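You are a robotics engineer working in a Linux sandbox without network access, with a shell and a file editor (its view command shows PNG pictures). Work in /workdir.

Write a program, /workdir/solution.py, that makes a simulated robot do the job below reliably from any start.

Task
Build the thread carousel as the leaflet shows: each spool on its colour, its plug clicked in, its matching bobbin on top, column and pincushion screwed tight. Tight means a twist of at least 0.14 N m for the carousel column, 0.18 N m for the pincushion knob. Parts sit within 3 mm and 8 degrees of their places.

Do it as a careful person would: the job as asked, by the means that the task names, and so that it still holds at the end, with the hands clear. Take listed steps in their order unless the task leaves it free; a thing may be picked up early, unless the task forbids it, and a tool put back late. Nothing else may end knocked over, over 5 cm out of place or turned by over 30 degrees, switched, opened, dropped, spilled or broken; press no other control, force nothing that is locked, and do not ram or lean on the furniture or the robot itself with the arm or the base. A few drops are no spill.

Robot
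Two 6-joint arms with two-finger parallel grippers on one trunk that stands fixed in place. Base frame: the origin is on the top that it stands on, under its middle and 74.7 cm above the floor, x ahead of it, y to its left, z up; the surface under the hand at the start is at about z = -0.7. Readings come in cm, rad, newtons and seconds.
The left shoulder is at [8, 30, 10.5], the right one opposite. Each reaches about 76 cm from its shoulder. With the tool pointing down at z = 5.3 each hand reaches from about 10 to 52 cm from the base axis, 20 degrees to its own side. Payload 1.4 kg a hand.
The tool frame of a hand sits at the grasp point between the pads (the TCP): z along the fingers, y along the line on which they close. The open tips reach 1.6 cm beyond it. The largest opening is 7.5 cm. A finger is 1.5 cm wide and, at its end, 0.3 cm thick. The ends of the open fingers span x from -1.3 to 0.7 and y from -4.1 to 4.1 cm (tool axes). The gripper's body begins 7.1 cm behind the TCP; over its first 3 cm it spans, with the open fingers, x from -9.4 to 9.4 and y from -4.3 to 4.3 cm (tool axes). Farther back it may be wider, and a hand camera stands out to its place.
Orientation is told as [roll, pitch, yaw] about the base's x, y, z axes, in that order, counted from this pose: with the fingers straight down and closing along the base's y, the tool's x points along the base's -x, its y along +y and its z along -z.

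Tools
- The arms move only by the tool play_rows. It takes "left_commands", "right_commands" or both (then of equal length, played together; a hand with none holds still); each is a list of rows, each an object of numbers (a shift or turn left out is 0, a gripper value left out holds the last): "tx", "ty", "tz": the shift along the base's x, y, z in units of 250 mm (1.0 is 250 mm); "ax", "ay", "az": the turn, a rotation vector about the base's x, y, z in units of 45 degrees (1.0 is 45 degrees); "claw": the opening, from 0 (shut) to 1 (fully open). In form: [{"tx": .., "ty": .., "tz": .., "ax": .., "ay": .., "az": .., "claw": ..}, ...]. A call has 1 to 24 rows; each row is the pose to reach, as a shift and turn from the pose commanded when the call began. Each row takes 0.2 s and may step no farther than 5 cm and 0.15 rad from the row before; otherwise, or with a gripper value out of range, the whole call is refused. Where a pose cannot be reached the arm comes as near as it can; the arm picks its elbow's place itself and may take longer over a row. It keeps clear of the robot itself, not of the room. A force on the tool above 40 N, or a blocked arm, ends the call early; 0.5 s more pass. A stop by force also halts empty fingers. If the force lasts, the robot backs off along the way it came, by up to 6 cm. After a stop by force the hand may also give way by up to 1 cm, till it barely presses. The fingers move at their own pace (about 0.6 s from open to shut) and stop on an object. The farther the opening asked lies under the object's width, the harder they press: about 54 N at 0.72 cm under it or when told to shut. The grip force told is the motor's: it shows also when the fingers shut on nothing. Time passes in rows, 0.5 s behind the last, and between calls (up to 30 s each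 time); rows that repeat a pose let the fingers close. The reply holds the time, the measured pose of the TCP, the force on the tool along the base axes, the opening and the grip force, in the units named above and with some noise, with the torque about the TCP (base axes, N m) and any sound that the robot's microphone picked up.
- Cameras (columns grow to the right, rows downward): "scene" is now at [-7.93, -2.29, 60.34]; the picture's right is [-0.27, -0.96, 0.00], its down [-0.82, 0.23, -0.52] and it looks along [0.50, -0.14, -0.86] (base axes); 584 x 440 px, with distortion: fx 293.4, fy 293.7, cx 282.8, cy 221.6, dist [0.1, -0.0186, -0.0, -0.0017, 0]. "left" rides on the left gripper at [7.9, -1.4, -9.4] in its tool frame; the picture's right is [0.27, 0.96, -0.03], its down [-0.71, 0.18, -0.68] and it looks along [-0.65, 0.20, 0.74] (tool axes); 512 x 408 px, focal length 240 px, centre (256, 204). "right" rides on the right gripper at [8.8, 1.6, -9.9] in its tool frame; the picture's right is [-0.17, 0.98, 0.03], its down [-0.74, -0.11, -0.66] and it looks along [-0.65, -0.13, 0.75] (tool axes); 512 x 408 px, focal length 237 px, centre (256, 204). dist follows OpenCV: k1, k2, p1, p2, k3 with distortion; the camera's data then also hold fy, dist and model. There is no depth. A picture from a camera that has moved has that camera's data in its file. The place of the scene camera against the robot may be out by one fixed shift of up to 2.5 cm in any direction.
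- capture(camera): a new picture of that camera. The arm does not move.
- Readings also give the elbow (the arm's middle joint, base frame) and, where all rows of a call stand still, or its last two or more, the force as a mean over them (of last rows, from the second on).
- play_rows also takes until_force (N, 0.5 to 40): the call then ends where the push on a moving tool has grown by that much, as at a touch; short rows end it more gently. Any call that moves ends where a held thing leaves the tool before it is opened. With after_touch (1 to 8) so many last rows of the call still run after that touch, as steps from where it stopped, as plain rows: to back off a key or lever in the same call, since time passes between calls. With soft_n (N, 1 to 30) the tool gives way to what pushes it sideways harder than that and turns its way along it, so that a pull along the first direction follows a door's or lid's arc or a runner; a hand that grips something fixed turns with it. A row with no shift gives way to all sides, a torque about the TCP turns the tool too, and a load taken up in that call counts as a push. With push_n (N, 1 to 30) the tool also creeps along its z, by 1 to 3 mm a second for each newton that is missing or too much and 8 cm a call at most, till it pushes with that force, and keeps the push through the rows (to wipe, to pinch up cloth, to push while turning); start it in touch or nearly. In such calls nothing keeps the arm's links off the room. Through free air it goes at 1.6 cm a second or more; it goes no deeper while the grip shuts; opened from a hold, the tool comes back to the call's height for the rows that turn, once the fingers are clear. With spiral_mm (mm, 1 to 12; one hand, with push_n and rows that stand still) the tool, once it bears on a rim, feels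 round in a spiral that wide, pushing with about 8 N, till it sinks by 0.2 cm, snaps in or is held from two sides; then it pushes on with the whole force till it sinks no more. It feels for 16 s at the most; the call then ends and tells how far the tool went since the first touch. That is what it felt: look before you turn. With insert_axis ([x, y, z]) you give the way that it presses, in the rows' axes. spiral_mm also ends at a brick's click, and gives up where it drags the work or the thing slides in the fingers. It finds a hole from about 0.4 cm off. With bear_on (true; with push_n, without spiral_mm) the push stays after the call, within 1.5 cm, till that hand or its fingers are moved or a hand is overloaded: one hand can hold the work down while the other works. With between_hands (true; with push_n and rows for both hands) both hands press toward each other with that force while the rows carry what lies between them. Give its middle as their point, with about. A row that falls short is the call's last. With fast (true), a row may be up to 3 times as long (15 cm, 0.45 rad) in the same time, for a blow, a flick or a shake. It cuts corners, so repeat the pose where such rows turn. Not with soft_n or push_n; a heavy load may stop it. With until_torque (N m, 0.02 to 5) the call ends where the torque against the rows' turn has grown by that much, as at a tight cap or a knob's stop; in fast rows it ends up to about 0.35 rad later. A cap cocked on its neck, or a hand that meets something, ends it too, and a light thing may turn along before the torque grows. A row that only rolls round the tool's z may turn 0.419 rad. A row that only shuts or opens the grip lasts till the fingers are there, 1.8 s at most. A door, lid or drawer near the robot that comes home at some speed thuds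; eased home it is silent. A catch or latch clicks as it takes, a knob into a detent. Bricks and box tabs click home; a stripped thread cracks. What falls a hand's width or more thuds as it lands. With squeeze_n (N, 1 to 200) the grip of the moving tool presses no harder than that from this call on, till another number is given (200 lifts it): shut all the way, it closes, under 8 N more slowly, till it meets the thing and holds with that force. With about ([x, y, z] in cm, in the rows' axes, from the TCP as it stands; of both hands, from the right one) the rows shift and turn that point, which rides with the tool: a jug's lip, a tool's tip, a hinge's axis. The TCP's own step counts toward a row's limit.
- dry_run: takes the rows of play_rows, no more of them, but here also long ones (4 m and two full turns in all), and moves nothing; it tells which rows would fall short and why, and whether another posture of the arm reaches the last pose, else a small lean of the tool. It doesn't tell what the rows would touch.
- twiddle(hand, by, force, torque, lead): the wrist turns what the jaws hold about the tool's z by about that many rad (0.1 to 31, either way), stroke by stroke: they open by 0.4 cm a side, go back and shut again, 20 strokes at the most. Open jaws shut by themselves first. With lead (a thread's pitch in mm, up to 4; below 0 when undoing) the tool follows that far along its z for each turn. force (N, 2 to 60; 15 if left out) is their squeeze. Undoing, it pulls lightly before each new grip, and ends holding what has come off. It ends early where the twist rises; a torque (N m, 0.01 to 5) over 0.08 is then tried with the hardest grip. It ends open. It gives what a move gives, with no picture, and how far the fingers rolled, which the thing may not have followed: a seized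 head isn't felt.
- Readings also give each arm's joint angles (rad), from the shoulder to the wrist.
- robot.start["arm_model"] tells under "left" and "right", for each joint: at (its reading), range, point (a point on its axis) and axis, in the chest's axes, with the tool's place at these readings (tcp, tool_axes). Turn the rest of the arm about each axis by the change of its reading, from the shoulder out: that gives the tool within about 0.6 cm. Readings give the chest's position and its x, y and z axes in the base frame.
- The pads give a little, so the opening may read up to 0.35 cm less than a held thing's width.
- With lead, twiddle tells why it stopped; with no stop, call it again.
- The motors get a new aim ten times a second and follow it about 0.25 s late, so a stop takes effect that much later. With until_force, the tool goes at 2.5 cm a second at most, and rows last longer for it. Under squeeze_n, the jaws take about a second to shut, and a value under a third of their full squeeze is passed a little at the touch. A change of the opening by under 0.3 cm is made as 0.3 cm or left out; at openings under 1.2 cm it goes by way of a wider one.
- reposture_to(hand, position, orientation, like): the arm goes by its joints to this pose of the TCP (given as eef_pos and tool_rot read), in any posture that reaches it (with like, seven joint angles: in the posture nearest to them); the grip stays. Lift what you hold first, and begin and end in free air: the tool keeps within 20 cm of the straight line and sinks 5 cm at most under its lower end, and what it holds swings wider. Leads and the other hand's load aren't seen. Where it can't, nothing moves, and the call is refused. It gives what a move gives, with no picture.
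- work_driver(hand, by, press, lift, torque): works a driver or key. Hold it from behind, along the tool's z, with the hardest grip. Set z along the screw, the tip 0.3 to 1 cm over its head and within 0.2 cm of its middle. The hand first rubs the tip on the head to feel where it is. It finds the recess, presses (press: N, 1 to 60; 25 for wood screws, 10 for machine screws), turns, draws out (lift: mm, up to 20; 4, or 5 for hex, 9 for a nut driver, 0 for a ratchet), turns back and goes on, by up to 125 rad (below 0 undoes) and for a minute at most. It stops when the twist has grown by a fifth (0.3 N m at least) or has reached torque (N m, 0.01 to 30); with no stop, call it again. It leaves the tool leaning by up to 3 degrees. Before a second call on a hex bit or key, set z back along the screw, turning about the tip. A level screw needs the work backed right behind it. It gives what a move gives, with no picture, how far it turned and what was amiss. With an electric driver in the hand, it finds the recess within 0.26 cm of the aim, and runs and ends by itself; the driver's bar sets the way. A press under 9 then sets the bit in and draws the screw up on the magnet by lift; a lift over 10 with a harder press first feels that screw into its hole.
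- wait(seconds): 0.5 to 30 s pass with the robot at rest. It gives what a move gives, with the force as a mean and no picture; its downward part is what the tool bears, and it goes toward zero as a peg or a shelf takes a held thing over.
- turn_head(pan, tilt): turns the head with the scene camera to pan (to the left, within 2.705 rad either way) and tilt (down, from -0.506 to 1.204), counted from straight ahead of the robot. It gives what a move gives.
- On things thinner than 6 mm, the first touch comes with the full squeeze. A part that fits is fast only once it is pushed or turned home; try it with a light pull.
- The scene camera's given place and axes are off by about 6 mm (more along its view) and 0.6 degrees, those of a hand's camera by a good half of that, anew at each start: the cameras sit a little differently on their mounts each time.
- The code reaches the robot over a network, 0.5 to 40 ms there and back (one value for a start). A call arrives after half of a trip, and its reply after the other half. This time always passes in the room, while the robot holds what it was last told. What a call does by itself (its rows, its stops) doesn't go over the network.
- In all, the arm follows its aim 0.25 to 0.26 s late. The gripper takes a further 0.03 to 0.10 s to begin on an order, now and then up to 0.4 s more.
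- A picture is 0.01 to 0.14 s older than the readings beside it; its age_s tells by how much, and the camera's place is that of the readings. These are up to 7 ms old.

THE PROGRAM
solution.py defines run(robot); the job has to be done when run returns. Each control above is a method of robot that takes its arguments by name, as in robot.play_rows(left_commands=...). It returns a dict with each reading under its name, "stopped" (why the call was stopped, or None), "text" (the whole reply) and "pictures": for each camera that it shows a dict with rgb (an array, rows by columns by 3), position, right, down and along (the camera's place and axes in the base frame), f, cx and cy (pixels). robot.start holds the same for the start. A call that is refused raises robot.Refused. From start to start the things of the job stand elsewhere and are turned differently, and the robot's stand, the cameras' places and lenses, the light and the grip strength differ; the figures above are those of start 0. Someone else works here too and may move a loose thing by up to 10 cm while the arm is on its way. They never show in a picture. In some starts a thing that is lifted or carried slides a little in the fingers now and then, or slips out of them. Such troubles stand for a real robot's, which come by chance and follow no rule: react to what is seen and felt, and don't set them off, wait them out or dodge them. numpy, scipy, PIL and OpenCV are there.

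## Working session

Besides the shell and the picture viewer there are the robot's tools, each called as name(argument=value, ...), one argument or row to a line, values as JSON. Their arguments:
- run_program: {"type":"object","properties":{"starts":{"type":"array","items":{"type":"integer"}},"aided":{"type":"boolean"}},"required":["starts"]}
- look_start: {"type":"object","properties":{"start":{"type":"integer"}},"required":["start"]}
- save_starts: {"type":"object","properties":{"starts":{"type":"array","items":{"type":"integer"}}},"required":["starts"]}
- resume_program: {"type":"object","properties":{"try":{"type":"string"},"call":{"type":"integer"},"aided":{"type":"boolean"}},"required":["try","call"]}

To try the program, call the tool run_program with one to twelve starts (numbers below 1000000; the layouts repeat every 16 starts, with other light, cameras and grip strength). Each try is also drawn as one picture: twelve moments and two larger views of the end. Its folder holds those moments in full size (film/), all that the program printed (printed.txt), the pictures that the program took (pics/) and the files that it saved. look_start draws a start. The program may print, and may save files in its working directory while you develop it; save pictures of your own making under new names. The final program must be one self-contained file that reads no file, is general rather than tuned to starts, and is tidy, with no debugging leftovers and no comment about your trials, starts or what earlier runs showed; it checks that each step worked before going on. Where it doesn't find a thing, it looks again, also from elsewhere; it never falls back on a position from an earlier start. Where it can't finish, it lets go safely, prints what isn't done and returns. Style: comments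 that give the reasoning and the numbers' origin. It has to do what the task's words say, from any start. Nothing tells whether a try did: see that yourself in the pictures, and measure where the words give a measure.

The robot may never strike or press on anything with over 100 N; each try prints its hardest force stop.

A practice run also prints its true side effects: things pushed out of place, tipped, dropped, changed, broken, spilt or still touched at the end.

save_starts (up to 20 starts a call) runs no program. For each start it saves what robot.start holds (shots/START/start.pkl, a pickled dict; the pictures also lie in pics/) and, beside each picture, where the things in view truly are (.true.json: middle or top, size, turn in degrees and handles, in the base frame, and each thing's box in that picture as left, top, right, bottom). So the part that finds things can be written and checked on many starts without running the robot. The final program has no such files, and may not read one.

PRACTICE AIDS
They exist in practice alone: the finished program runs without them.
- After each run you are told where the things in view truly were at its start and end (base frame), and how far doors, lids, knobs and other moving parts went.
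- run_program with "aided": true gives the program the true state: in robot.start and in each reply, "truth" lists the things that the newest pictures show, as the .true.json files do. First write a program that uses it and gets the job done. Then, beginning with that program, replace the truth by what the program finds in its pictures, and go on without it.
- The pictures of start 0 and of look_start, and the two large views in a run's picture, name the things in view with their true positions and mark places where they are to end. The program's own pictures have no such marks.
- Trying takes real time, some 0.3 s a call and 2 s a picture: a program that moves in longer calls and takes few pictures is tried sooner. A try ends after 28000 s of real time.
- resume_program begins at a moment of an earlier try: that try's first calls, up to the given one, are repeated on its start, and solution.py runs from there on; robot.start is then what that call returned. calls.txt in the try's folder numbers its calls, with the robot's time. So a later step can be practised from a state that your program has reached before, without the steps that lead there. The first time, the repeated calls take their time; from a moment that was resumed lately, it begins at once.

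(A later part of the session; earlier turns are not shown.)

```bash
cd /workdir && cat src/70_plan.py src/90_build.py
```

```text
# ---------------------------------------------------------------- choosing grips

# Where the pads pinch each kind (cm over its foot), how far back from the fingertips, and the opening to come with.
PINCH = {'column': (6.6, 0.8, 4.8), 'spool': (3.3, 0.8, 5.0), 'plug': (1.9, 0.45, 3.2), 'bobbin': (0.65, 0.4, 3.6),
         'thimble': (1.15, 0.55, 3.4), 'dish': (0.85, 0.5, 7.4), 'knob': (2.5, 0.7, 5.9)}
LEANS = [*range(-140, 141, 10), -65, -55]


def upright(pose):
    return abs(pose.axis[2]) > 0.9


def square(pose, across):
    """A round thing's pose, spun about its own axis until its y points as near a direction as it can."""
    x = unit(np.cross(across, pose.axis))
    return Pose(pose.p, np.array([x, np.cross(pose.axis, x), pose.axis]).T)


def grounded(thing, pose):
    """A pose raised or lowered until the thing just touches the mat."""
    radii, heights = thing.shape.profile.T
    return Pose((*pose.p[:2], (radii * norm(pose.axis[:2]) - heights * pose.axis[2]).max()), pose.R)


class Grip(Pose):
    """A thing's pose in tool axes, with the opening to come with."""

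    def __init__(self, pose, gap):
        super().__init__(pose.p, pose.R)
        self.gap = gap


def grip_of(thing, lean, height=None, low=False):
    """The grip in which the fingers close across a thing's axis and lean against that axis.

    At lean 0 the hand comes from the thing's top; below 0 its camera's side sinks toward the thing's foot.
    With low, as for all flat things, the axis runs through the fingertips' lower corner.
    """
    usual, back, gap = PINCH[thing.kind]
    aside = 0.15 + np.clip(lean / 60, -0.38, 0.38) * (low or thing.shape.height < 1.5)
    return Grip((Pose(thing.shape.at(height or usual), turn(lean * DEG * EY) @ DOWN) @ Pose((aside, 0, back - TIP))).inv, gap)


def rough_grips(thing):
    """Shallow, narrow grips of a lying thing, to fetch it out of a corner.

    The column is taken anywhere along it, the short things from any side; the pads may turn those as they close.
    """
    shape, frame, grips = thing.shape, square(thing.pose, np.cross(EZ, thing.pose.axis)), []
    usual, back, _ = PINCH[thing.kind]
    heights, step = ((2.4, 4.6, usual, 8.3), 180) if thing.kind == 'column' else ([usual], 10)
    yaws = np.arctan2(frame.axis[1], frame.axis[0]) / DEG + np.arange(0, 360, step)
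    for height, yaw, bank, lean in itertools.product(heights, yaws, range(-16, 17, 8), range(-40, 41, 10)):
        pinch = Pose(frame(shape.at(height)), Rotation.from_euler('ZXY', (yaw, bank, lean), degrees=True).as_matrix() @ DOWN)
        grip = (pinch @ Pose((0.15 + lean / 130, 0, back - 0.15 - abs(bank) / 200 - TIP))).inv @ frame
        grips.append(Grip(grip, round(0.65 + np.interp(grip.axis[1] ** 2, (0, 1), (2 * shape.radius, shape.height)), 1)))
    return sorted(grips, key=lambda grip: grip.gap)


class Grasp:
    """One arm's way to hold a thing at some place; across is the direction of the thing's y there."""

    def __init__(self, arm, thing, grip, across, cost):
        self.arm, self.thing, self.grip, self.across, self.cost = arm, thing, grip, across, cost

    def hand(self, pose):
        return square(pose, self.across) @ self.grip.inv


def hand_costs(arm, hands, gap, lift, spot, solids, watched=True):
    """How awkward each pose of a hand is that works at a spot and comes straight down by lift; inf if it won't do."""
    low, high = arm.postures(hands), arm.postures([hand.shifted(lift * EZ) for hand in hands])
    margin, rise = np.minimum(arm.margin(low), arm.margin(high)), np.array([hand.axis[2] for hand in hands])
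    able = np.nonzero((margin > 0.06) & (norm(low - high) < 1.5) & (rise < -0.2))[0]
    costs = np.full(len(hands), np.inf)
    if len(able):
        under = [solid for solid in solids if solid.distance(np.r_[spot[:2], solid.pose.p[2]]) < 0]
        around = [solid for solid in solids if solid not in under]
        around += [Solid(limb.pose, *limb.half + 1.5) for limb in arm.other.limbs(arm.other.rest)]  # the robot's own margin
        free = np.minimum(arm.clearance(low[able], around, gap), arm.clearance(high[able], around, gap))
        balls = arm.shape(gap).balls
        points = np.array([hands[k](balls[:, :3]) for k in able])
        over = np.min([solid.distance(points) for solid in under], 0) - balls[:, 3]
        free = np.minimum(free, over[:, balls[:, 2] < -3].min(1) - 0.2)  # the tips are meant to come near what is under
        # The hand's camera should see the spot, and from above: a level view can't tell how far off things are.
        eyes = np.array([hands[k](arm.camera.p) for k in able])
        level = np.maximum([0.45 + hands[k].R[2] @ arm.camera.axis for k in able], 0)
        blind = 2 * hiddenness(spot, eyes, around) + 6 * level ** 2
        failed = sum(np.exp(-(norm(high[able] - posture) / 0.4) ** 2) for who, posture in arm.rig.failures if who is arm)
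        cost = (0.6 / np.clip(free, 0.1, 3) + 0.1 / np.minimum(margin[able], 0.5) + 0.1 * low[able, 5] ** 2
                + 0.7 * (1 + rise[able]) + 0.03 * max(norm(spot - arm.foot) - 42, 0) + watched * (blind + 0.4 * failed ** 2))
        costs[able] = np.where((free > 0.2) & (over.min(1) > 0.04), cost, np.inf)
    return costs


def grasps(arm, thing, pose, grips, lift, solids):
    """For each of the grips that will do, the best grasp of a thing at a pose."""
    if upright(pose):
        directions = heading(np.arange(24) * 15 * DEG)
        grips = [grip for grip in grips if grip.axis[2] * pose.axis[2] < -0.2]
    else:
        directions = np.outer([1, -1], unit(np.cross(EZ, pose.axis)))
    frames, found = [square(pose, across) for across in directions], {}
    for gap, group in itertools.groupby(grips, lambda grip: grip.gap):
        group = list(group)
        hands = [frame @ back for back in (grip.inv for grip in group) for frame in frames]
        costs = hand_costs(arm, hands, gap, lift, pose.p, solids).reshape(len(group), -1) + 2 * min(abs(group[0].axis[1]), 0.6)
        found.update({grip: Grasp(arm, thing, grip, directions[row.argmin()], row.min())
                      for grip, row in zip(group, costs) if row.min() < np.inf})
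    return found


def best_pair(picks, places):
    """Cost, pick and place of the best way to carry in one grip, from each arm's grasps at both ends."""
    pairs = [(pick[grip].cost + place[grip].cost, pick[grip], place[grip])
             for pick, place in zip(picks, places) for grip in pick if grip in place]
    return min(pairs, key=lambda pair: pair[0], default=(np.inf, None, None))


def stopovers(rig, thing, start, takers, solids):
    """Poses like a given one on free parts of the mat, within easy reach of the arms that are to take it from there."""
    spots = rig.mat_spots()
    spots = spots[(rig.stand.inv(spots)[:, 0] > 11) & (np.abs(rig.stand.inv(spots)[:, 1]) < 42)]
    size = max(thing.shape.radius, thing.shape.height / 2 * (not upright(start)))
    room = np.min([solid.distance(spots + 0.5 * EZ) for solid in solids[1:]], 0) - size
    poses = []
    for arm in takers:
        far = np.maximum(norm(spots - arm.other.foot) - 42, 0) * (norm(start.p - arm.foot) > 50)
        worth = np.minimum(room, 7) - 0.2 * np.abs(norm(spots - arm.foot) - 29) - 0.3 * far - 0.05 * norm(spots - start.p)
        worth[room < 2.5] = -np.inf
        for _ in range(7):
            spot = spots[worth.argmax()]
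            if worth.max() > -np.inf:
                worth[norm(spots - spot) < 7] = -np.inf
                pose = grounded(thing, Pose(spot, start.R))
                poses += [pose.turned(yaw * DEG * EZ, spot) for yaw in range(0, 1 if abs(pose.axis[2]) > 0.99 else 360, 20)]
    return poses


def next_carry(rig, thing, goal=None, lift=0):
    """The next carry on a thing's way to a goal: the pick, the place, and the stopover (None if it goes straight).

    A stopover on the mat hands it to the other arm, or turns it so that one grip can then stand it up.
    Without a goal, it just gets the thing out of the way.
    """
    solids, start = rig.obstacles([thing]), thing.pose
    grips = [grip_of(thing, lean) for lean in LEANS if upright(start) or abs(lean) >= 20]

    def at(pose, choices=(grips, grips), lift=3):
        return [grasps(arm, thing, pose, choice, lift, solids) if pose else {} for arm, choice in zip(rig.arms, choices)]

    picks, places = at(start), at(goal, lift=lift)
    best = (*best_pair(picks, places), None)
    if best[0] > (2.6 if upright(start) else 3.4):  # else two carries can't be the easier way
        if not upright(start) and all(grasp.cost > 2 for pick in picks for grasp in pick.values()):
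            for pick, rough in zip(picks, at(start, [rough_grips(thing)] * 2)):
                pick.update({grasp.grip: grasp for grasp in sorted(rough.values(), key=lambda grasp: grasp.cost)[:12]})
        able = [arm for arm, pick in zip(rig.arms, picks) if pick]
        poses = stopovers(rig, thing, start, able and ([arm for arm, place in zip(rig.arms, places) if place] or able), solids)
        if goal and start.axis[2] < 0.9 and thing.kind not in ('plug', 'column'):
            # It has fallen over. So near the mat a hand can turn it by 80 degrees; from 20 it tips upright by itself.
            hinge = unit(np.cross(start.axis, EZ) + 1e-3 * EY)
            poses += stopovers(rig, thing, start.turned(min(np.arccos(start.axis[2]), 80 * DEG) * hinge, start.p), able, solids)
        for pose in poses:
            onward = min(best_pair(at(pose, places), places)[0], 20 - 15 * pose.axis[2])  # a second stopover may help
            if onward + 1.2 < best[0]:
                cost, pick, place = best_pair(picks, at(pose, picks))
                best = min(best, (0.7 * cost + onward + 0.5, pick, place, pose), key=lambda way: way[0])
    note('plan', thing, best[0], *(best[1] and (best[1].arm.side, best[1].cost, best[2].cost, np.arctan2(best[1].grip.axis[0], -best[1].grip.axis[2]) / DEG, best[1].grip.axis[1]) or ()), best[3] and best[3].p)
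    return best[1] and best[1:]


def make_room(rig, thing):
    """A carry that takes a loose part away from beside a thing that no hand can get at."""
    near = [other for other in rig.bench.things if other.kind in PINCH and other.pose and not other.seat and other is not thing]
    for other in sorted(near, key=lambda other: norm(other.pose.p - thing.pose.p) - other.pose.p[2])[:2]:
        carry = norm(other.pose.p - thing.pose.p) < 9 and next_carry(rig, other)
        if carry:
            return carry
    raise NoWay(f'neither hand can carry the {thing}')


# ---------------------------------------------------------------- building

# For each kind, its height over the seat (cm) where it meets its post, where it is surely past the post's chamfer, and
# where only the thread or the click is left.
DEPTHS = {'column': (1.15, 0.8, 0.5), 'spool': (2.4, 1.95, 0), 'plug': (1.44, 1.0, 0.45), 'bobbin': (1.3, 0.85, 0),
          'thimble': (1.6, 1.1, 0), 'dish': (1.45, 1.0, 0), 'knob': (1.05, 0.9, 0.7)}
PITCH = 0.125  # both studs are M8


class Slot:
    """A part's place on the carousel, on top of another part or at a point of the base's deck."""

    def __init__(self, kind, paint=None, at=None, under=None, over=0.0):
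        self.kind, self.paint, self.under = kind, paint, under
        self.foot = at if under is None else under.foot + over * EZ
        self.seat = Pose(self.foot + KINDS[kind][0].height / 2 * EZ)
        self.depth, self.entered, self.short = DEPTHS[kind]
        self.thing, self.done = None, False

    def __str__(self):
        return f'{self.paint} {self.kind}' if self.paint else self.kind

    @property
    def spool(self):
        """The slot of the spool that this one rides on, if any."""
        return self.under and (self.under if self.under.kind == 'spool' else self.under.spool)

    @property
    def height(self):
        """How far its thing is over the seat."""
        return self.thing.seat.p[2] - self.seat.p[2]

    def vacate(self, bench):
        self.thing.leave()
        bench.seat(self.thing, None)
        self.thing, self.done = None, False

    def takes(self, thing):
        return thing.kind == self.kind and not thing.seat and (self.kind not in ('spool', 'bobbin') or thing.paint == self.paint)


def leaflet_steps(paints):
    """The slots in the leaflet's order, given the colours of the base's discs."""
    column = Slot('column', at=DECK * EZ)
    spools = [Slot('spool', paint, at=post) for paint, post in zip(paints, POSTS[1:])]
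    plugs = [Slot('plug', spool.paint, under=spool, over=4.5 - 1.44) for spool in spools]
    bobbins = [Slot('bobbin', plug.paint, under=plug, over=2.4) for plug in plugs]
    dish = Slot('dish', under=column, over=8.8)
    return [column, *spools, *plugs, *bobbins, Slot('thimble', at=POSTS[0]), dish, Slot('knob', under=dish, over=0.4)]


def see_carousel(arm):
    view = arm.look()
    arm.rig.bench.follow_carousel(view)
    return view


def measure(slot, view, highest=FAR):
    """Checks that a slot's thing is on its post and notes how high it sits. Bad news is checked from other sides."""
    rig, thing = view.arm.rig, slot.thing
    heights = []  # one for each picture in which the place shows; FAR if the thing doesn't
    for looks_left in (4, 3, 2, 1, 0):
        score, pose = rig.bench.sighted(thing, slot.seat, view, 0.05, slot.depth)
        if score is not None:
            heights.append(max(pose.p[2] - slot.seat.p[2], 0) if score > 0.33 else FAR)  # an empty post scores up to 0.25
        note('height', slot, score or 0.0, pose.p[2] - slot.seat.p[2])
        if min(heights, default=FAR) < highest or len(heights) == 3 or not looks_left:
            break
        view = look_over(rig, pose.p, 22, unit(pose.p - view.pose.p), slant=0.3 + 0.125 * looks_left)
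        rig.bench.follow_carousel(view)
    if not heights:
        raise Setback(f'no picture shows the place of the {slot}')
    if min(heights) == FAR:
        slot.vacate(rig.bench)
        raise Setback(f'the {thing} is not on its post')
    rig.bench.seat(thing, slot.seat.shifted(min(heights) * EZ))
    return view


def confirm(slot, view, highest):
    """Checks that a slot's thing is all the way down."""
    bench, thing = view.arm.rig.bench, slot.thing
    view, height = measure(slot, view, highest), slot.height
    if height > highest:
        if not slot.short:  # it has stuck on the way, so it is to be taken off and put on again
            slot.vacate(bench)
            thing.pose = thing.last
        slot.done = False
        raise Setback(f'the {slot} sits {10 * height:.0f} mm too high')
    bench.seat(thing, slot.seat)
    return view


def fit_on(grasp, slot):
    """Lowers the held thing onto its post as far as it goes in this grip, and lets go."""
    arm, thing, bench = grasp.arm, grasp.thing, grasp.arm.rig.bench
    foot, clear = thing.shape.at(0), slot.depth + 0.4
    seat = square(bench.base.pose @ slot.seat, grasp.across)

    def hand(height):
        return seat.shifted(height * EZ) @ arm.grip.inv

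    def offset():
        return (arm.pose @ arm.grip)(foot) - seat(foot)

    def lower(height):
        """Whether it goes down to a height. A plug's stem is a tight fit that takes some 6 N."""
        for stir in (0, 0.25):  # where it stands on the post's chamfer, a small circle lets it drop
            with contextlib.suppress(CutShort):  # what counts is how deep it got
                arm.sink(hand(height - stir - 0.45 * (thing.kind != 'plug')), stir)
                if thing.kind == 'plug':
                    arm.push(arm.postures([hand(height - 0.2)])[0], 8)
            note('lower', stir, offset(), height, arm.value('ft_force'))
            if norm(offset()[:2]) > 0.8:
                raise Setback(f'the {thing} has gone down beside its post')
            if offset()[2] < height:
                return True
        return False

    hover(arm, hand(clear), (2.5, 1.6, 0.8))
    # Thing and post are lined up in one picture. What is left is the soft arm's drift as they touch, and the picture's
    # error along its line of sight, so each try is aimed off by so much in these two directions.
    for dodge in ((-0.08, 0), (-0.25, 0), (-0.1, -0.16), (-0.1, 0.16), (-0.4, 0), (0.1, 0), (-0.2, -0.3), (-0.2, 0.3)):
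        for tries_left in (3, 2, 1, 0):
            view = see_carousel(arm)
            see_grip(arm, view)
            seat = square(bench.base.pose @ slot.seat, grasp.across)
            if slot.spool:  # it has a millimetre of play on its pin
                score, spool = bench.sighted(slot.spool.thing, slot.spool.seat, view, 0.1, 0)
                if score is not None and score < 0.2:
                    slot.spool.done = False
                    raise Setback(f'the {slot.spool} does not show in its place')
                seat.p[:2] = spool.p[:2]
            seat.p += np.dot(dodge, [arm.drift(seat(foot) + clear * EZ), unit((seat.p - view.pose.p) * [1, 1, 0])])
            note('align', dodge[0] + .08 + dodge[1], offset() - clear * EZ, (arm.pose @ arm.grip).axis, err(arm))
            if arm.pose.angle_to(hand(clear)) > 0.1:  # it has turned in the fingers
                if hand_costs(arm, [hand(slot.short)], arm.gap + 1.6, clear, seat.p, arm.rig.obstacles())[0] == np.inf:
                    raise Setback(f'the {thing} has turned too far in the fingers')
            elif not tries_left or norm(offset()[:2]) < 0.1 and abs(offset()[2] - clear) < 0.3:
                break
            arm.settle(hand(clear))
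        if lower(slot.entered):
            break
        arm.settle(hand(clear))
    else:
        raise Setback(f'the {thing} does not go onto its post')
    bench.seat(thing, slot.seat.shifted(slot.short * EZ))
    slot.thing = thing
    if offset()[2] > slot.short + 0.2:
        lower(slot.short + 0.25)
    if thing.kind == 'plug':
        arm.push(arm.posture, 0)
    let_go(arm)


def press(rig, slot):
    """Holds a plug by its pin and pushes on its collar until it clicks."""
    plug, solids, gap = slot.thing, rig.obstacles([slot.thing]), 2.2
    hands = [square(plug.pose, across) @ grip_of(plug, lean, height=3.05, low=True).inv
             for lean in (0, -10, -20, -30) for across in heading(np.arange(24) * 15 * DEG)]
    leans = np.array([norm(hand.axis[:2]) for hand in hands])
    options = []
    for arm in rig.arms:
        # The wrist's motors are weak, so the push has to pass close by their axes.
        levers = [norm(arm.chain.jacobian(q, arm.chain.tool(q)[0])[3:, 2]) for q in arm.postures(hands)]
        costs = hand_costs(arm, hands, gap, 2.5, plug.pose.p, solids) + 0.15 * np.array(levers) + 0.8 * leans
        options.append((costs.min(), arm, plug.pose.inv @ hands[costs.argmin()]))
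    cost, arm, hold = min(options, key=lambda option: option[0])
    note('press', cost, arm.side)
    if cost == np.inf:
        raise NoWay(f'neither hand can press the {slot}')
    hover(arm, plug.pose @ hold, (3.5, 2.5), gap)
    measure(slot, see_carousel(arm))
    arm.settle(plug.pose @ hold)
    arm.fingers(0, 200)
    start = arm.aimed
    for force in range(12, 43, 5):  # push fits take up to 25 N, and the joints' friction eats a fifth
        with contextlib.suppress(CutShort):  # the robot takes the click for the plug's leaving the fingers, and stops
            arm.push(start, force)
        note('push', force, arm.gap, arm.value('ft_force'), arm.pose.p - (plug.pose @ hold).p, rig.sounds)
        if rig.clicked:
            break
    arm.push(start, 0)
    arm.fingers(gap)
    arm.glide(arm.pose.shifted(2.5 * EZ))
    confirm(slot, see_carousel(arm), 0.3 if rig.clicked else 0.08)


def stroke_for(rig, thing):
    """The arm, grip and clockwise run of finger directions that turn a thing on the middle stud farthest at one go."""
    best, solids, yaws = (0, None), rig.obstacles([thing]), np.arange(72, 0, -1) * 5 * DEG
    for arm, lean in itertools.product(rig.arms, (0, -10, -20, -30, -40, -50)):
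        grip = grip_of(thing, lean, height=8.45 if thing.kind == 'column' else None)
        hands = [square(thing.pose, across) @ grip.inv for across in heading(yaws)]
        costs = hand_costs(arm, hands, PINCH[thing.kind][2], 0.3, thing.pose.p, solids, watched=False)
        first = costs.argmax()
        good = np.r_[np.roll(costs < 2.2, -first), False]
        ends = np.nonzero(~good)[0]
        k = np.diff(ends).argmax()
        run = yaws[first] - np.arange(ends[k] + 1, ends[k + 1] - 3) * 5 * DEG  # the last 15 degrees are for tightening
        worth = min(len(run), 36) + 0.3 * lean - 0.1 * norm(thing.pose.p - arm.foot)
        if len(run) > 10 and (best[1] is None or worth > best[0]):
            entry = square(thing.pose, heading(run.mean())).shifted(4 * EZ) @ grip.inv
            if arm.margin(arm.postures([entry]))[0] > 0.04:
                best = (worth, (arm, grip, run))
    if best[1] is None:
        raise NoWay(f'neither hand can turn the {thing}')
    return best[1]


def screw(rig, slot):
    """Turns the column or the knob down its stud, stroke by stroke, and tightens it."""
    thing, gap = slot.thing, PINCH[slot.kind][2]
    arm, grip, yaws = stroke_for(rig, thing)
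    first, middle, last = yaws[0], yaws.mean(), yaws[-1]
    note('stroke', arm.side, grip.axis, np.ptp(yaws) / DEG)

    def hand(yaw):
        return square(thing.pose, heading(yaw)) @ grip.inv

    def yaw():
        return middle + wrap(np.arctan2(arm.pose.R[1, 1], arm.pose.R[0, 1]) - middle)

    def arc(start, end, step):
        return [hand(angle) for angle in np.linspace(start, end, int(abs(end - start) / step) + 2)]

    def tighten():
        """Whether steps of 2 degrees with the hardest grip bring the twist up to twice what is asked."""
        start, twists = yaw(), []
        arm.fingers(0, 200)
        for step in range(1, 8):
            arm.follow([arm.pose, hand(start - 0.03 * step)])
            twists.append(arm.twist())
            note('tighten', twists[-1], arm.value('moment'), ((arm.aimed - arm.posture) * 1000).round())
            if twists[-1] > 0.36 and step > 1:
                return True
        return np.mean(twists[-3:]) > 0.27  # the base turned along; that still is half as much again as is asked

    hover(arm, hand(middle), (4,), gap)
    measure(slot, see_carousel(arm))
    arm.settle(hand(middle))
    for stroke in range(int(2 * np.pi * (slot.height + 0.3) / PITCH / (first - last)) + 3):
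        arm.follow(arc(yaw(), first, 0.3), fast=True)
        if stroke % 3 == 0:
            measure(slot, see_carousel(arm))
        arm.settle(hand(first))
        arm.fingers(0, 36 / thing.shape.radius)  # with a friction of 0.45, the pads then slip at about 0.3 N m
        with contextlib.suppress(CutShort):  # the stop at the seat
            arm.follow(arc(first, last, 0.13), until_torque=0.25)
        note('turned', (first - yaw()) / DEG, arm.gap, arm.value('gripper_force'), arm.twist())
        rig.bench.seat(thing, slot.seat.shifted(max(slot.height - PITCH * (first - yaw()) / 2 / np.pi, 0) * EZ))
        tight = (yaw() > last + 0.035 or slot.height == 0) and tighten()
        arm.fingers(gap)
        if tight:
            break
    arm.follow(arc(yaw(), middle, 0.3), fast=True)
    arm.glide(hand(middle).shifted(4 * EZ), 0.8)
    confirm(slot, see_carousel(arm), 0.22)
    if not tight:
        raise Setback(f'the {thing} is not screwed home')


def fill(rig, slot):
    """Brings a part to its slot and fastens it there."""
    bench = rig.bench
    thing = slot.thing or min(filter(slot.takes, bench.things), key=lambda thing: (thing.setbacks, not thing.pose))
    try:
        for _ in range(6):
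            if slot.thing:
                break
            if not thing.pose:
                seek(rig, thing)
            if thing.kind == 'plug' or thing.last or not thing.as_usual(thing.pose):
                look_closely(rig, thing)
            goal = (bench.base.pose @ slot.seat).shifted(slot.short * EZ)
            take, place, stopover = next_carry(rig, thing, goal, slot.depth + 1.3 - slot.short) or make_room(rig, thing)
            pick(take)
            if stopover:
                put_down(place, stopover)
            else:
                rig.sounds.clear()
                fit_on(place, slot)
        if not slot.thing:
            raise Setback(f'the {thing} gets no nearer to its place')
        if slot.kind == 'plug':
            press(rig, slot)
        elif slot.short:
            screw(rig, slot)
        else:
            confirm(slot, see_carousel(min(rig.arms, key=lambda arm: norm(arm.pose.p - thing.pose.p))), 0.25)
    except Setback:
        thing.setbacks += 1
        raise
    slot.done = True


def inspect(rig, slots):
    """Looks at the top finished part of each stack, which can only be right if those under it are."""
    view = look_over(rig, rig.bench.base.pose(6 * EZ), 24, slant=0.7)
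    rig.bench.follow_carousel(view)
    for slot in slots:
        if slot.done and not any(other.done and other.under is slot for other in slots):
            view = confirm(slot, view, 0.35)


def build(rig, slots):
    """Works on the first slot that isn't done, with the hands drawn back and emptied after each setback."""
    setbacks, upset = collections.Counter(), False
    while slot := next((slot for slot in slots if not slot.done), None):
        try:
            if upset:
                recover(rig)
                inspect(rig, slots)
            checkpoint(rig, slot, slots)
            fill(rig, slot)
            upset, rig.failures = False, []
            if all(slot.done for slot in slots):
                inspect(rig, slots)
        except Setback as setback:
            note('SETBACK', setback)
            setbacks[slot], upset = setbacks[slot] + 1, True
            rig.failures, rig.attempt = rig.failures + [rig.attempt], (None, None)
            if setbacks[slot] == 12:
                raise
            print(f'Setback: {setback}.')


def run(robot):
    rig, slots = Rig(robot), leaflet_steps(THREADS)
    try:
        views = rig.set_up()
        rig.bench.find_all(views, rig.bench.things)
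        for thing in rig.bench.things:
            if not thing.pose:  # what isn't known can't be kept clear of
                with contextlib.suppress(Setback):
                    views = seek(rig, thing, views)
        if not rig.bench.base.pose:
            raise Setback('the base is not to be found')
        slots = leaflet_steps(rig.bench.disc_paints(views))
        build(rig, slots)
    except Setback as setback:
        print(f'Stopped: {setback}.')
        with contextlib.suppress(Setback):
            recover(rig)
    for arm in rig.arms:
        with contextlib.suppress(Setback):
            arm.park()
    undone = [str(slot) for slot in slots if not slot.done]
    print(f'Not done: {", ".join(undone)}.' if undone else 'The carousel is built.')
```

```bash
cd /workdir && cat tmp/e.py dev/rec.py dev/drops dev/dry.py; cat src/10_shapes.py | sed -n 100,168p
```

```text
def experiment(robot):
    rig = Rig(robot); views = rig.set_up(); B = rig.bench; B.find_all(views, B.things)
    for thing in B.things:
        if not thing.pose:
            with contextlib.suppress(Setback): views = seek(rig, thing, views)
    rng = np.random.default_rng(int(abs(B.base.pose.p[0]) * 1000)); slots = leaflet_steps(B.disc_paints(views))
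    def fetch(thing, slot):
        upset = False
        for _ in range(8):
            try:
                if upset: recover(rig)
                checkpoint(rig, thing, slots)
                if not thing.pose: seek(rig, thing)
                look_closely(rig, thing)
                goal = (B.base.pose @ slot.seat).shifted(slot.short * EZ)
                take, place, stop = next_carry(rig, thing, goal, slot.depth + 1.3 - slot.short) or make_room(rig, thing)
                pick(take); upset = False
                if not stop: return take.arm
                put_down(place, stop)
            except Setback as e:
                note('SETBACK', e); upset = True; thing.setbacks += 1
                if 'not to be found' in str(e) or 'neither hand' in str(e): return
    for kind in ['column'] * 4 + list(rng.permutation(['spool', 'plug', 'bobbin', 'thimble', 'knob', 'dish']))[:4]:
        thing = B.all(kind)[0]; slot = next(s for s in slots if s.takes(thing))
        arm = next((a for a in rig.arms if a.held is thing), None)
        if not arm:
            with contextlib.suppress(Setback): recover(rig)
            if getattr(thing, 'stuck', 0): continue
            arm = fetch(thing, slot)
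        if not arm: continue
        r = rng.uniform(3, 10) if kind == 'column' else rng.uniform(5, 16)
        spot = B.base.pose.p + r * heading(np.array(rng.uniform(0, 7))) + 9 * EZ
        try: hover(arm, arm.pose.shifted(spot - (arm.pose @ arm.grip).p), (0, 2, 4))
        except Setback as e: note('NOHOVER', e)
        thing.last = Pose((*arm.pose.p[:2], thing.last.p[2]), thing.last.R); arm.held = None; arm.fingers(7.5); thing.setbacks += 1
        note('DROP', thing, r)
        with contextlib.suppress(Setback): look_over(rig, thing.last.p, 29)
        T = [t for t in REC.truth if t['name'].endswith(kind)]
        T = T and min(T, key=lambda t: norm(rig.stand(t['centre']) - thing.last.p))
        note('LIES', T and (rig.stand(T['centre']), T['tilt'], round(norm((rig.stand(T['centre']) - B.base.pose.p)[:2]), 1)))
        thing.stuck = not fetch(thing, slot); note('STUCK' if thing.stuck else 'FETCHED', thing)

# ---- dev only
import pickle, time, traceback, sys
np.set_printoptions(precision=2, suppress=True, linewidth=220)
class Recorder:
    def __init__(s, robot):
        s.robot, s.start, s.Refused, s.n = robot, robot.start, robot.Refused, 0
        s.f = open('log.pkl', 'wb'); pickle.dump(dict(robot.start), s.f); s.truth = robot.start.get('truth'); s.t=0
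        s.known = set(robot.start) | {'text', 'pictures', 'stopped', 'truth', 'taken'}
    def __getattr__(s, name):
        def call(**kw):
            t=time.time()
            try: r = getattr(s.robot, name)(**kw)
            except s.Refused as e:
                pickle.dump((name, kw, str(e)), s.f); s.f.flush(); s.n += 1
                note('REFUSED', name, str(e)[:200]); raise
            finally: s.t+=time.time()-t
            s.n += 1
            pickle.dump((name, kw, dict(r)), s.f); s.f.flush()
            if r.get('truth'): s.truth = r['truth']
            ex = {k: v for k, v in r.items() if k not in s.known and 'joints allow' not in k and 'mean force' not in k and 'so far' not in k}
            if name == 'dry_run': ex = {k: v for k, v in ex.items() if 'short' in k}
            if ex or r.get('stopped'): note('   reply', name, r.get('stopped'), str(ex)[:300])
            return r
        return call
NOTES = None; REC = None; RIG = [None]
def note(*a):
    t = RIG[0].state['clock'] if RIG[0] else 0
    print(f'[{REC.n if REC else 0} {t:.0f}s]', *[round(float(x), 3) if isinstance(x, (float, np.floating)) else x for x in a], file=NOTES or sys.stdout, flush=True)
_init = Rig.__init__
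def _i(self, robot): self.state = dict(robot.start); RIG[0] = self; _init(self, robot)
Rig.__init__ = _i
_run = globals().get('run')
def run(robot):
    global NOTES, REC
    NOTES = open('notes.txt', 'w'); REC = Recorder(robot); t = time.time()
    try: globals().get('experiment', _run)(REC)
    except Exception: note(traceback.format_exc()); print(traceback.format_exc()[-150:])
    _flush(); print(f'real {time.time()-t:.0f} in calls {REC.t:.0f} cpu {time.process_time():.0f} calls {REC.n}')
def tr(name, k=None):
    T = [t for t in REC.truth or [] if t['name'].endswith(name)]
    if len(T) > 1: T = [t for t in T if t['centre'][2] > 3]
    return [(t['centre'], t['yaw'], t['tilt']) for t in T]
SHOW = []
_look = Arm.look
def _l(self):
    v = _look(self); _flush(); SHOW.append((v, REC.n)); return v
def _flush():
    while SHOW:
        v, n = SHOW.pop(); rig = RIG[0]; a = v.arm
        with open('views.pkl', 'ab') as f: pickle.dump((n, a.side, _pp(v.pose), v.anchored, v.posture, dump(rig)), f)
        im = cv2.resize((255 * (v.rgb[..., ::-1] / 255) ** .75).astype(np.uint8), None, fx=2, fy=2, interpolation=cv2.INTER_CUBIC)
        items = [(t.shape, t.pose, (0, 0, 255)) for t in rig.bench.things if t.pose] + ([(a.held.shape, v.pose @ a.camera.inv @ a.grip, (255, 0, 255))] if a.held else [])
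        for shape, pose, c in items:
            if unit(pose.p - v.pose.p) @ v.pose.axis > .2:
                P, uv, _ = v.trace(shape, pose)
                for x, y in np.round(uv[v.shows(P)] * 2 + .5).astype(int) if len(P) else (): im[y, x] = c
        cv2.imwrite(f'v{n:04d}.jpg', im, [cv2.IMWRITE_JPEG_QUALITY, 92, cv2.IMWRITE_JPEG_SAMPLING_FACTOR, cv2.IMWRITE_JPEG_SAMPLING_FACTOR_444])
_call = Rig.call
def _c(self, name, **k): _flush(); return _call(self, name, **k)
Arm.look = _l; Rig.call = _c
def _pp(x): return None if x is None else (x.p, x.R)
def _up(x): return None if x is None else Pose(*x)
def dump(rig):
    return dict(stand=_pp(rig.stand), leaflet=_pp(rig.leaflet), state={k: v for k, v in rig.state.items() if k not in ('pictures', 'truth')},
        arms=[dict(aim=_pp(a.aim), mount=_pp(a.mount), residue=_pp(a.residue), camera=_pp(a.camera), grip=_pp(a.grip), offsets=a.offsets, 
                   chain=vars(a.chain), records=[(q, _pp(h)) for q, h in a.records], held=a.held and rig.bench.things.index(a.held)) for a in rig.arms],
        things=[{k: (('P', _pp(v)) if isinstance(v, Pose) else v) for k, v in vars(t).items() if k not in ('shape', 'tilts', 'drawn')} for t in rig.bench.things],
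        extra=getattr(rig, 'extra', None))
def checkpoint(rig, label='', slots=None):
    if slots: rig.extra = [s.paint for s in slots[1:5]], [(s.thing and rig.bench.things.index(s.thing), s.done) for s in slots]
    n = REC.n + globals().get('CK', {}).get('n', 0)
    pickle.dump(dict(dump(rig), n=n), open(f'ck{n:04d}.pkl', 'wb')); note('CHECKPOINT', n, label)
def restore(robot, D=None):
    D = D or CK; rig = Rig.__new__(Rig); RIG[0] = rig
    rig.robot, rig.state, rig.sounds, rig.stand, rig.leaflet = robot, {**D['state'], **{k: v for k, v in robot.start.items() if k != 'arm_model'}}, [], _up(D['stand']), _up(D['leaflet'])
    rig.bench = Bench(rig); rig.arms = []; rig.extra = D['extra']
    for t, d in zip(rig.bench.things, D['things']):
        for k, v in d.items(): setattr(t, k, _up(v[1]) if isinstance(v, tuple) and v[:1] == ('P',) else v)
    for side, d in zip(('left', 'right'), D['arms']):
        a = Arm.__new__(Arm); a.rig, a.side, a.inward, a.shapes = rig, side, 1 if side == 'right' else -1, {}
        a.chain = Chain.__new__(Chain); vars(a.chain).update(d['chain'])
        for k in ('aim', 'mount', 'residue', 'camera', 'grip'): setattr(a, k, _up(d[k]))
        a.planned = a.grip; a.offsets, a.sure, a.records = d['offsets'], False, [(q, _up(h)) for q, h in d['records']]
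        a.held = None if d['held'] is None else rig.bench.things[d['held']]; rig.arms.append(a)
    rig.attempt, rig.failures = (None, None), []
    for t in rig.bench.fitted:
        if rig.bench.base.pose: rig.bench.seat(t, t.seat)
    return rig

def err(arm):
    """true less believed place of the held thing, against the base"""
    T = REC and REC.truth or []; rig = arm.rig; b = [t for t in T if t['name'] == 'carousel base']; p = (arm.pose @ arm.grip).p - rig.bench.base.pose.p - 2.2 * EZ
    E = [rig.stand.R @ np.subtract(t['centre'], b[0]['centre']) - p for t in T if b and t['name'].endswith(arm.held.kind)]
    return ('err', min(E, key=norm))[1] if E else ''
def resume(robot, upto=99):
    rig = restore(robot); slots = leaflet_steps(rig.extra[0])
    for s, (k, d) in zip(slots, rig.extra[1]): s.thing, s.done = k and rig.bench.things[k], d
    build(rig, slots[:upto])
    for a in rig.arms: a.park()
#!/bin/bash
for d in /workdir/runs/$1_*; do echo; echo "== ${d##*/}"; grep -E "DROP|LIES|SEEK|PERCHED|SETBACK|STUCK|FETCHED|Error" $d/notes.txt | sed 's/  */ /g; s/\[ /[/g; s/ \]/]/g; s/\b0\././g; s/np.float64//g; s/array//g; s/ [0-9]*s\]//; s/^\[//; s/[()]//g; s/\(\.[0-9]\)[0-9]*/\1/g; s/SETBACK//' | cut -c1-62 | tr '\n' '|' | sed 's/[0-9]* DROP/\n/g'; done
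"""the whole job on each surveyed layout with a kinematic stand-in and perfect eyes"""
exec(open('/workdir/dev/lib.py').read())
import types
RUNS=sorted(glob.glob('/workdir/runs/0[02][93]_start1??'),key=lambda r:int(r[-3:])%16)
def world(run):
    f=f'/workdir/tmp/found{run[-3:]}.pkl'
    rig,views,T=surveyed(run); B=rig.bench
    if not os.path.exists(f):
        B.find_all(views,B.things); pickle.dump(([(t.pose.p,t.pose.R) for t in B.things],B.disc_paints(views)),open(f,'wb'))
    P,paints=pickle.load(open(f,'rb'))
    for t,p in zip(B.things,P): t.pose=Pose(*p)
    fk=Fake(0); fk.state={**rig.robot.start,'stopped':None}; rig.robot=fk; rig.state.update(fk.state)
    return rig,paints
LOG=[]
def note(*a):
    if a[0]=='plan': LOG.append(f'{a[1].kind[:2]}{a[2]:.1f}'+(f'{a[3][0]}{a[6]:.0f}'+('s%.0f'%(np.arcsin(np.clip(a[7],-1,1))/DEG))*bool(abs(a[7])>.2)+'>'*(a[8] is not None)+f'({a[4]:.1f},{a[5]:.1f})'*bool(max(a[4:6])>2) if len(a)>4 else f'@{a[1].pose.p[:2].round()}'))
    if a[0]=='stroke': LOG.append(f'S{a[1][0]}{np.arcsin(a[2][0])/DEG:.0f}/{a[3]:.0f}')
    if a[0]=='press' and a[1]>1.3: LOG.append(f'P{a[1]:.1f}')
    if a[0]=='SETBACK': LOG.append(f'!!{a[1]}!!')
def err(a): pass
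def checkpoint(*a): pass
Arm.look=lambda s:types.SimpleNamespace(arm=s,pose=s.pose@s.camera)
Bench.review=lambda *a:[]
Bench.follow=Bench.follow_carousel=see_grip=lambda *a,**k:None
Bench.sighted=lambda s,t,*a:(1,t.pose)
Arm.twist=lambda s:1
def _fingers(s,gap,squeeze=None): s.rig.robot.state[s.side+'_finger_gap']=s.rig.state[s.side+'_finger_gap']=gap or max(s.gap-1.3,.4)
Arm.fingers=_fingers
_play=Arm.play
def _p(s,postures,gap=None,**o):
    if gap: _fingers(s,gap)
    m=s.chain.margin(np.array(postures)).min()
    if m<-.01: LOG.append(f'[limit {m:.2f} {sys._getframe(2).f_code.co_name}]')
    _play(s,postures,gap,**o)
Arm.play=_p
def _push(s,q,f):
    if f==8: s.play([q])
    if f>15:
        s.rig.sounds.append('snap'); t=[t for t in s.rig.bench.fitted if t.kind=='plug' and t.seat.p[2]>7.2][0]; s.rig.bench.seat(t,t.seat.shifted(-.45*EZ))
Arm.push=_push
def job(rig,paints):
    global print; print=lambda *a:None; LOG.clear()
    try:
        for a in rig.arms: a.travel(a.rest,WIDEST)
        build(rig,leaflet_steps(paints))
        for a in rig.arms: a.park()
    except Setback as e: LOG.append(f'FAILED {e}')
    del print
if __name__=='__main__':
  for run in RUNS:
    if len(sys.argv)>1 and str(int(run[-3:])%16) not in sys.argv[1:]: continue
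    rig,paints=world(run); t0=time.process_time(); job(rig,paints)
    print(f'L{int(run[-3:])%16}',''.join(p[0] for p in paints),f"{rig.state['clock']:.0f}s cpu{time.process_time()-t0:.0f}",*LOG,flush=True)

    def radius_at(self, z):
        return self.half[:2].min() + 0 * z

    def solids(self, pose):
        return [Solid(pose, *self.half)]

    def outline(self, eye, grain):
        lines = []
        for along, a, b in ((0, 1, 2), (1, 2, 0), (2, 0, 1)):
            for sa, sb in itertools.product((1, -1), repeat=2):
                if sa * eye[a] > self.half[a] or sb * eye[b] > self.half[b]:
                    middle = sa * np.eye(3)[a] + sb * np.eye(3)[b]
                    lines.append(chain([(middle + end * np.eye(3)[along]) * self.half for end in (1, -1)], 0.4))
        return joined(lines)


SPOOL = Lathe([(1.65, 0), (1.65, 0.33), (1.53, 0.33), (1.53, 4.17), (1.65, 4.17), (1.65, 4.5)],
              [(1.65, 0), (1.53, 0.33), (1.65, 4.17), (1.65, 4.5), (1.43, 4.5), (0.62, 4.5), (0.43, 4.5)])
BOBBIN = Lathe([(0, 0), (0, 0.09), (0.95, 0.09), (0.95, 1.08), (0, 1.08), (0, 1.17)],  # its flanges are clear
               [(0.95, 0.09), (0.95, 1.08), (0.4, 1.08)])
PLUG = Lathe([(0.2, 0), (0.34, 0.28), (0.34, 1.44), (0.88, 1.44), (0.88, 2.27), (0.8, 2.4), (0.24, 2.4), (0.24, 3.48),
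              (0.14, 3.7)], [(0.2, 0), (0.88, 1.44), (0.88, 2.27), (0.14, 3.7)])
THIMBLE = Lathe([(0.99, 0), (0.72, 2.0)], [(0.99, 0), (0.72, 2.0)])
DISH = Lathe([(2.89, 0), (2.89, 1.4)], [(0.45, 0), (2.89, 0), (2.89, 1.4), (2.62, 1.4)], hollow=(0.45, 0.4))
COLUMN = Lathe([(1.6, 0), (1.6, 0.47), (0.91, 2.4), (1.25, 4.2), (1.25, 7.58), (1.49, 8.36), (1.49, 8.8), (0.36, 8.8),
                (0.36, 10.25)], [(1.6, 0), (1.49, 8.8), (0.36, 10.25)])
KNOB = Lathe([(1.19, 0), (1.19, 1.71), (2.09, 1.71), (2.09, 2.81), (2.13, 3.1), (2.06, 3.61), (1.85, 4.09), (1.5, 4.48),
              (1.05, 4.77), (0.3, 4.95)], [(1.19, 0), (2.09, 1.71), (2.09, 2.81)])
BLOCK = Bar(2.0, 4.5, 18.0)

# The base, with its origin on the mat: five posts on painted discs, the thimble's peg on its x axis.
BASE_RADIUS, DECK, PIN_TOP, PEG_TOP, STUD_TOP = 8.4, 2.0, 4.4, 3.6, 3.15
POSTS = 5.6 * heading(np.arange(5) * 72 * DEG) + DECK * EZ


class Deck(Wire):
    height, radius = PIN_TOP, BASE_RADIUS

    def solids(self, pose):
        posts = [(POSTS[0], 0.57, PEG_TOP), (DECK * EZ, 0.4, STUD_TOP)] + [(post, 0.34, PIN_TOP) for post in POSTS[1:]]
        return [Solid(pose @ Pose(DECK / 2 * EZ), BASE_RADIUS, DECK / 2)] + [
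            Solid(pose @ Pose(post + (top - DECK) / 2 * EZ), radius, (top - DECK) / 2) for post, radius, top in posts]


BASE = Deck([ring(POSTS[0], 1.39, 0.2), ring(1.7 * EZ, BASE_RADIUS, 0.6)] + [ring(p, 2.18, 0.2) for p in POSTS[1:]], 0.25)


class Assembly:
    """Upright round shapes, each with its pose, that hide parts of one another."""
    least_seen = 0.15

    def __init__(self, parts, drawn=None):
        self.parts, self.drawn = parts, drawn or parts

    def outline(self, eye, grain):
        lines = []
        for shape, pose in self.drawn:
            points, tangents = shape.outline(pose.inv(eye), grain)
            points, seen = pose(points), np.ones(len(points), bool)
            way = eye - points + 1e-9
            for solid in (s for other, place in self.parts if place is not pose for s in other.solids(place)):
                # Of the stretch of the sight line at the cylinder's height, the point nearest its axis.
                start = solid.pose.p - points
                ends = np.sort(np.clip([(start[:, 2] + k * (solid.half[1] - 0.1)) / way[:, 2] for k in (1, -1)], 0.01, 1), 0)
                share = np.clip((start * way)[:, :2].sum(1) / norm(way[:, :2]) ** 2, *ends)
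                seen &= (ends[0] == ends[1]) | (norm((share[:, None] * way - start)[:, :2]) > solid.half[0])
            lines.append((points[seen], tangents[seen] @ pose.R.T))
        return joined(lines)
```

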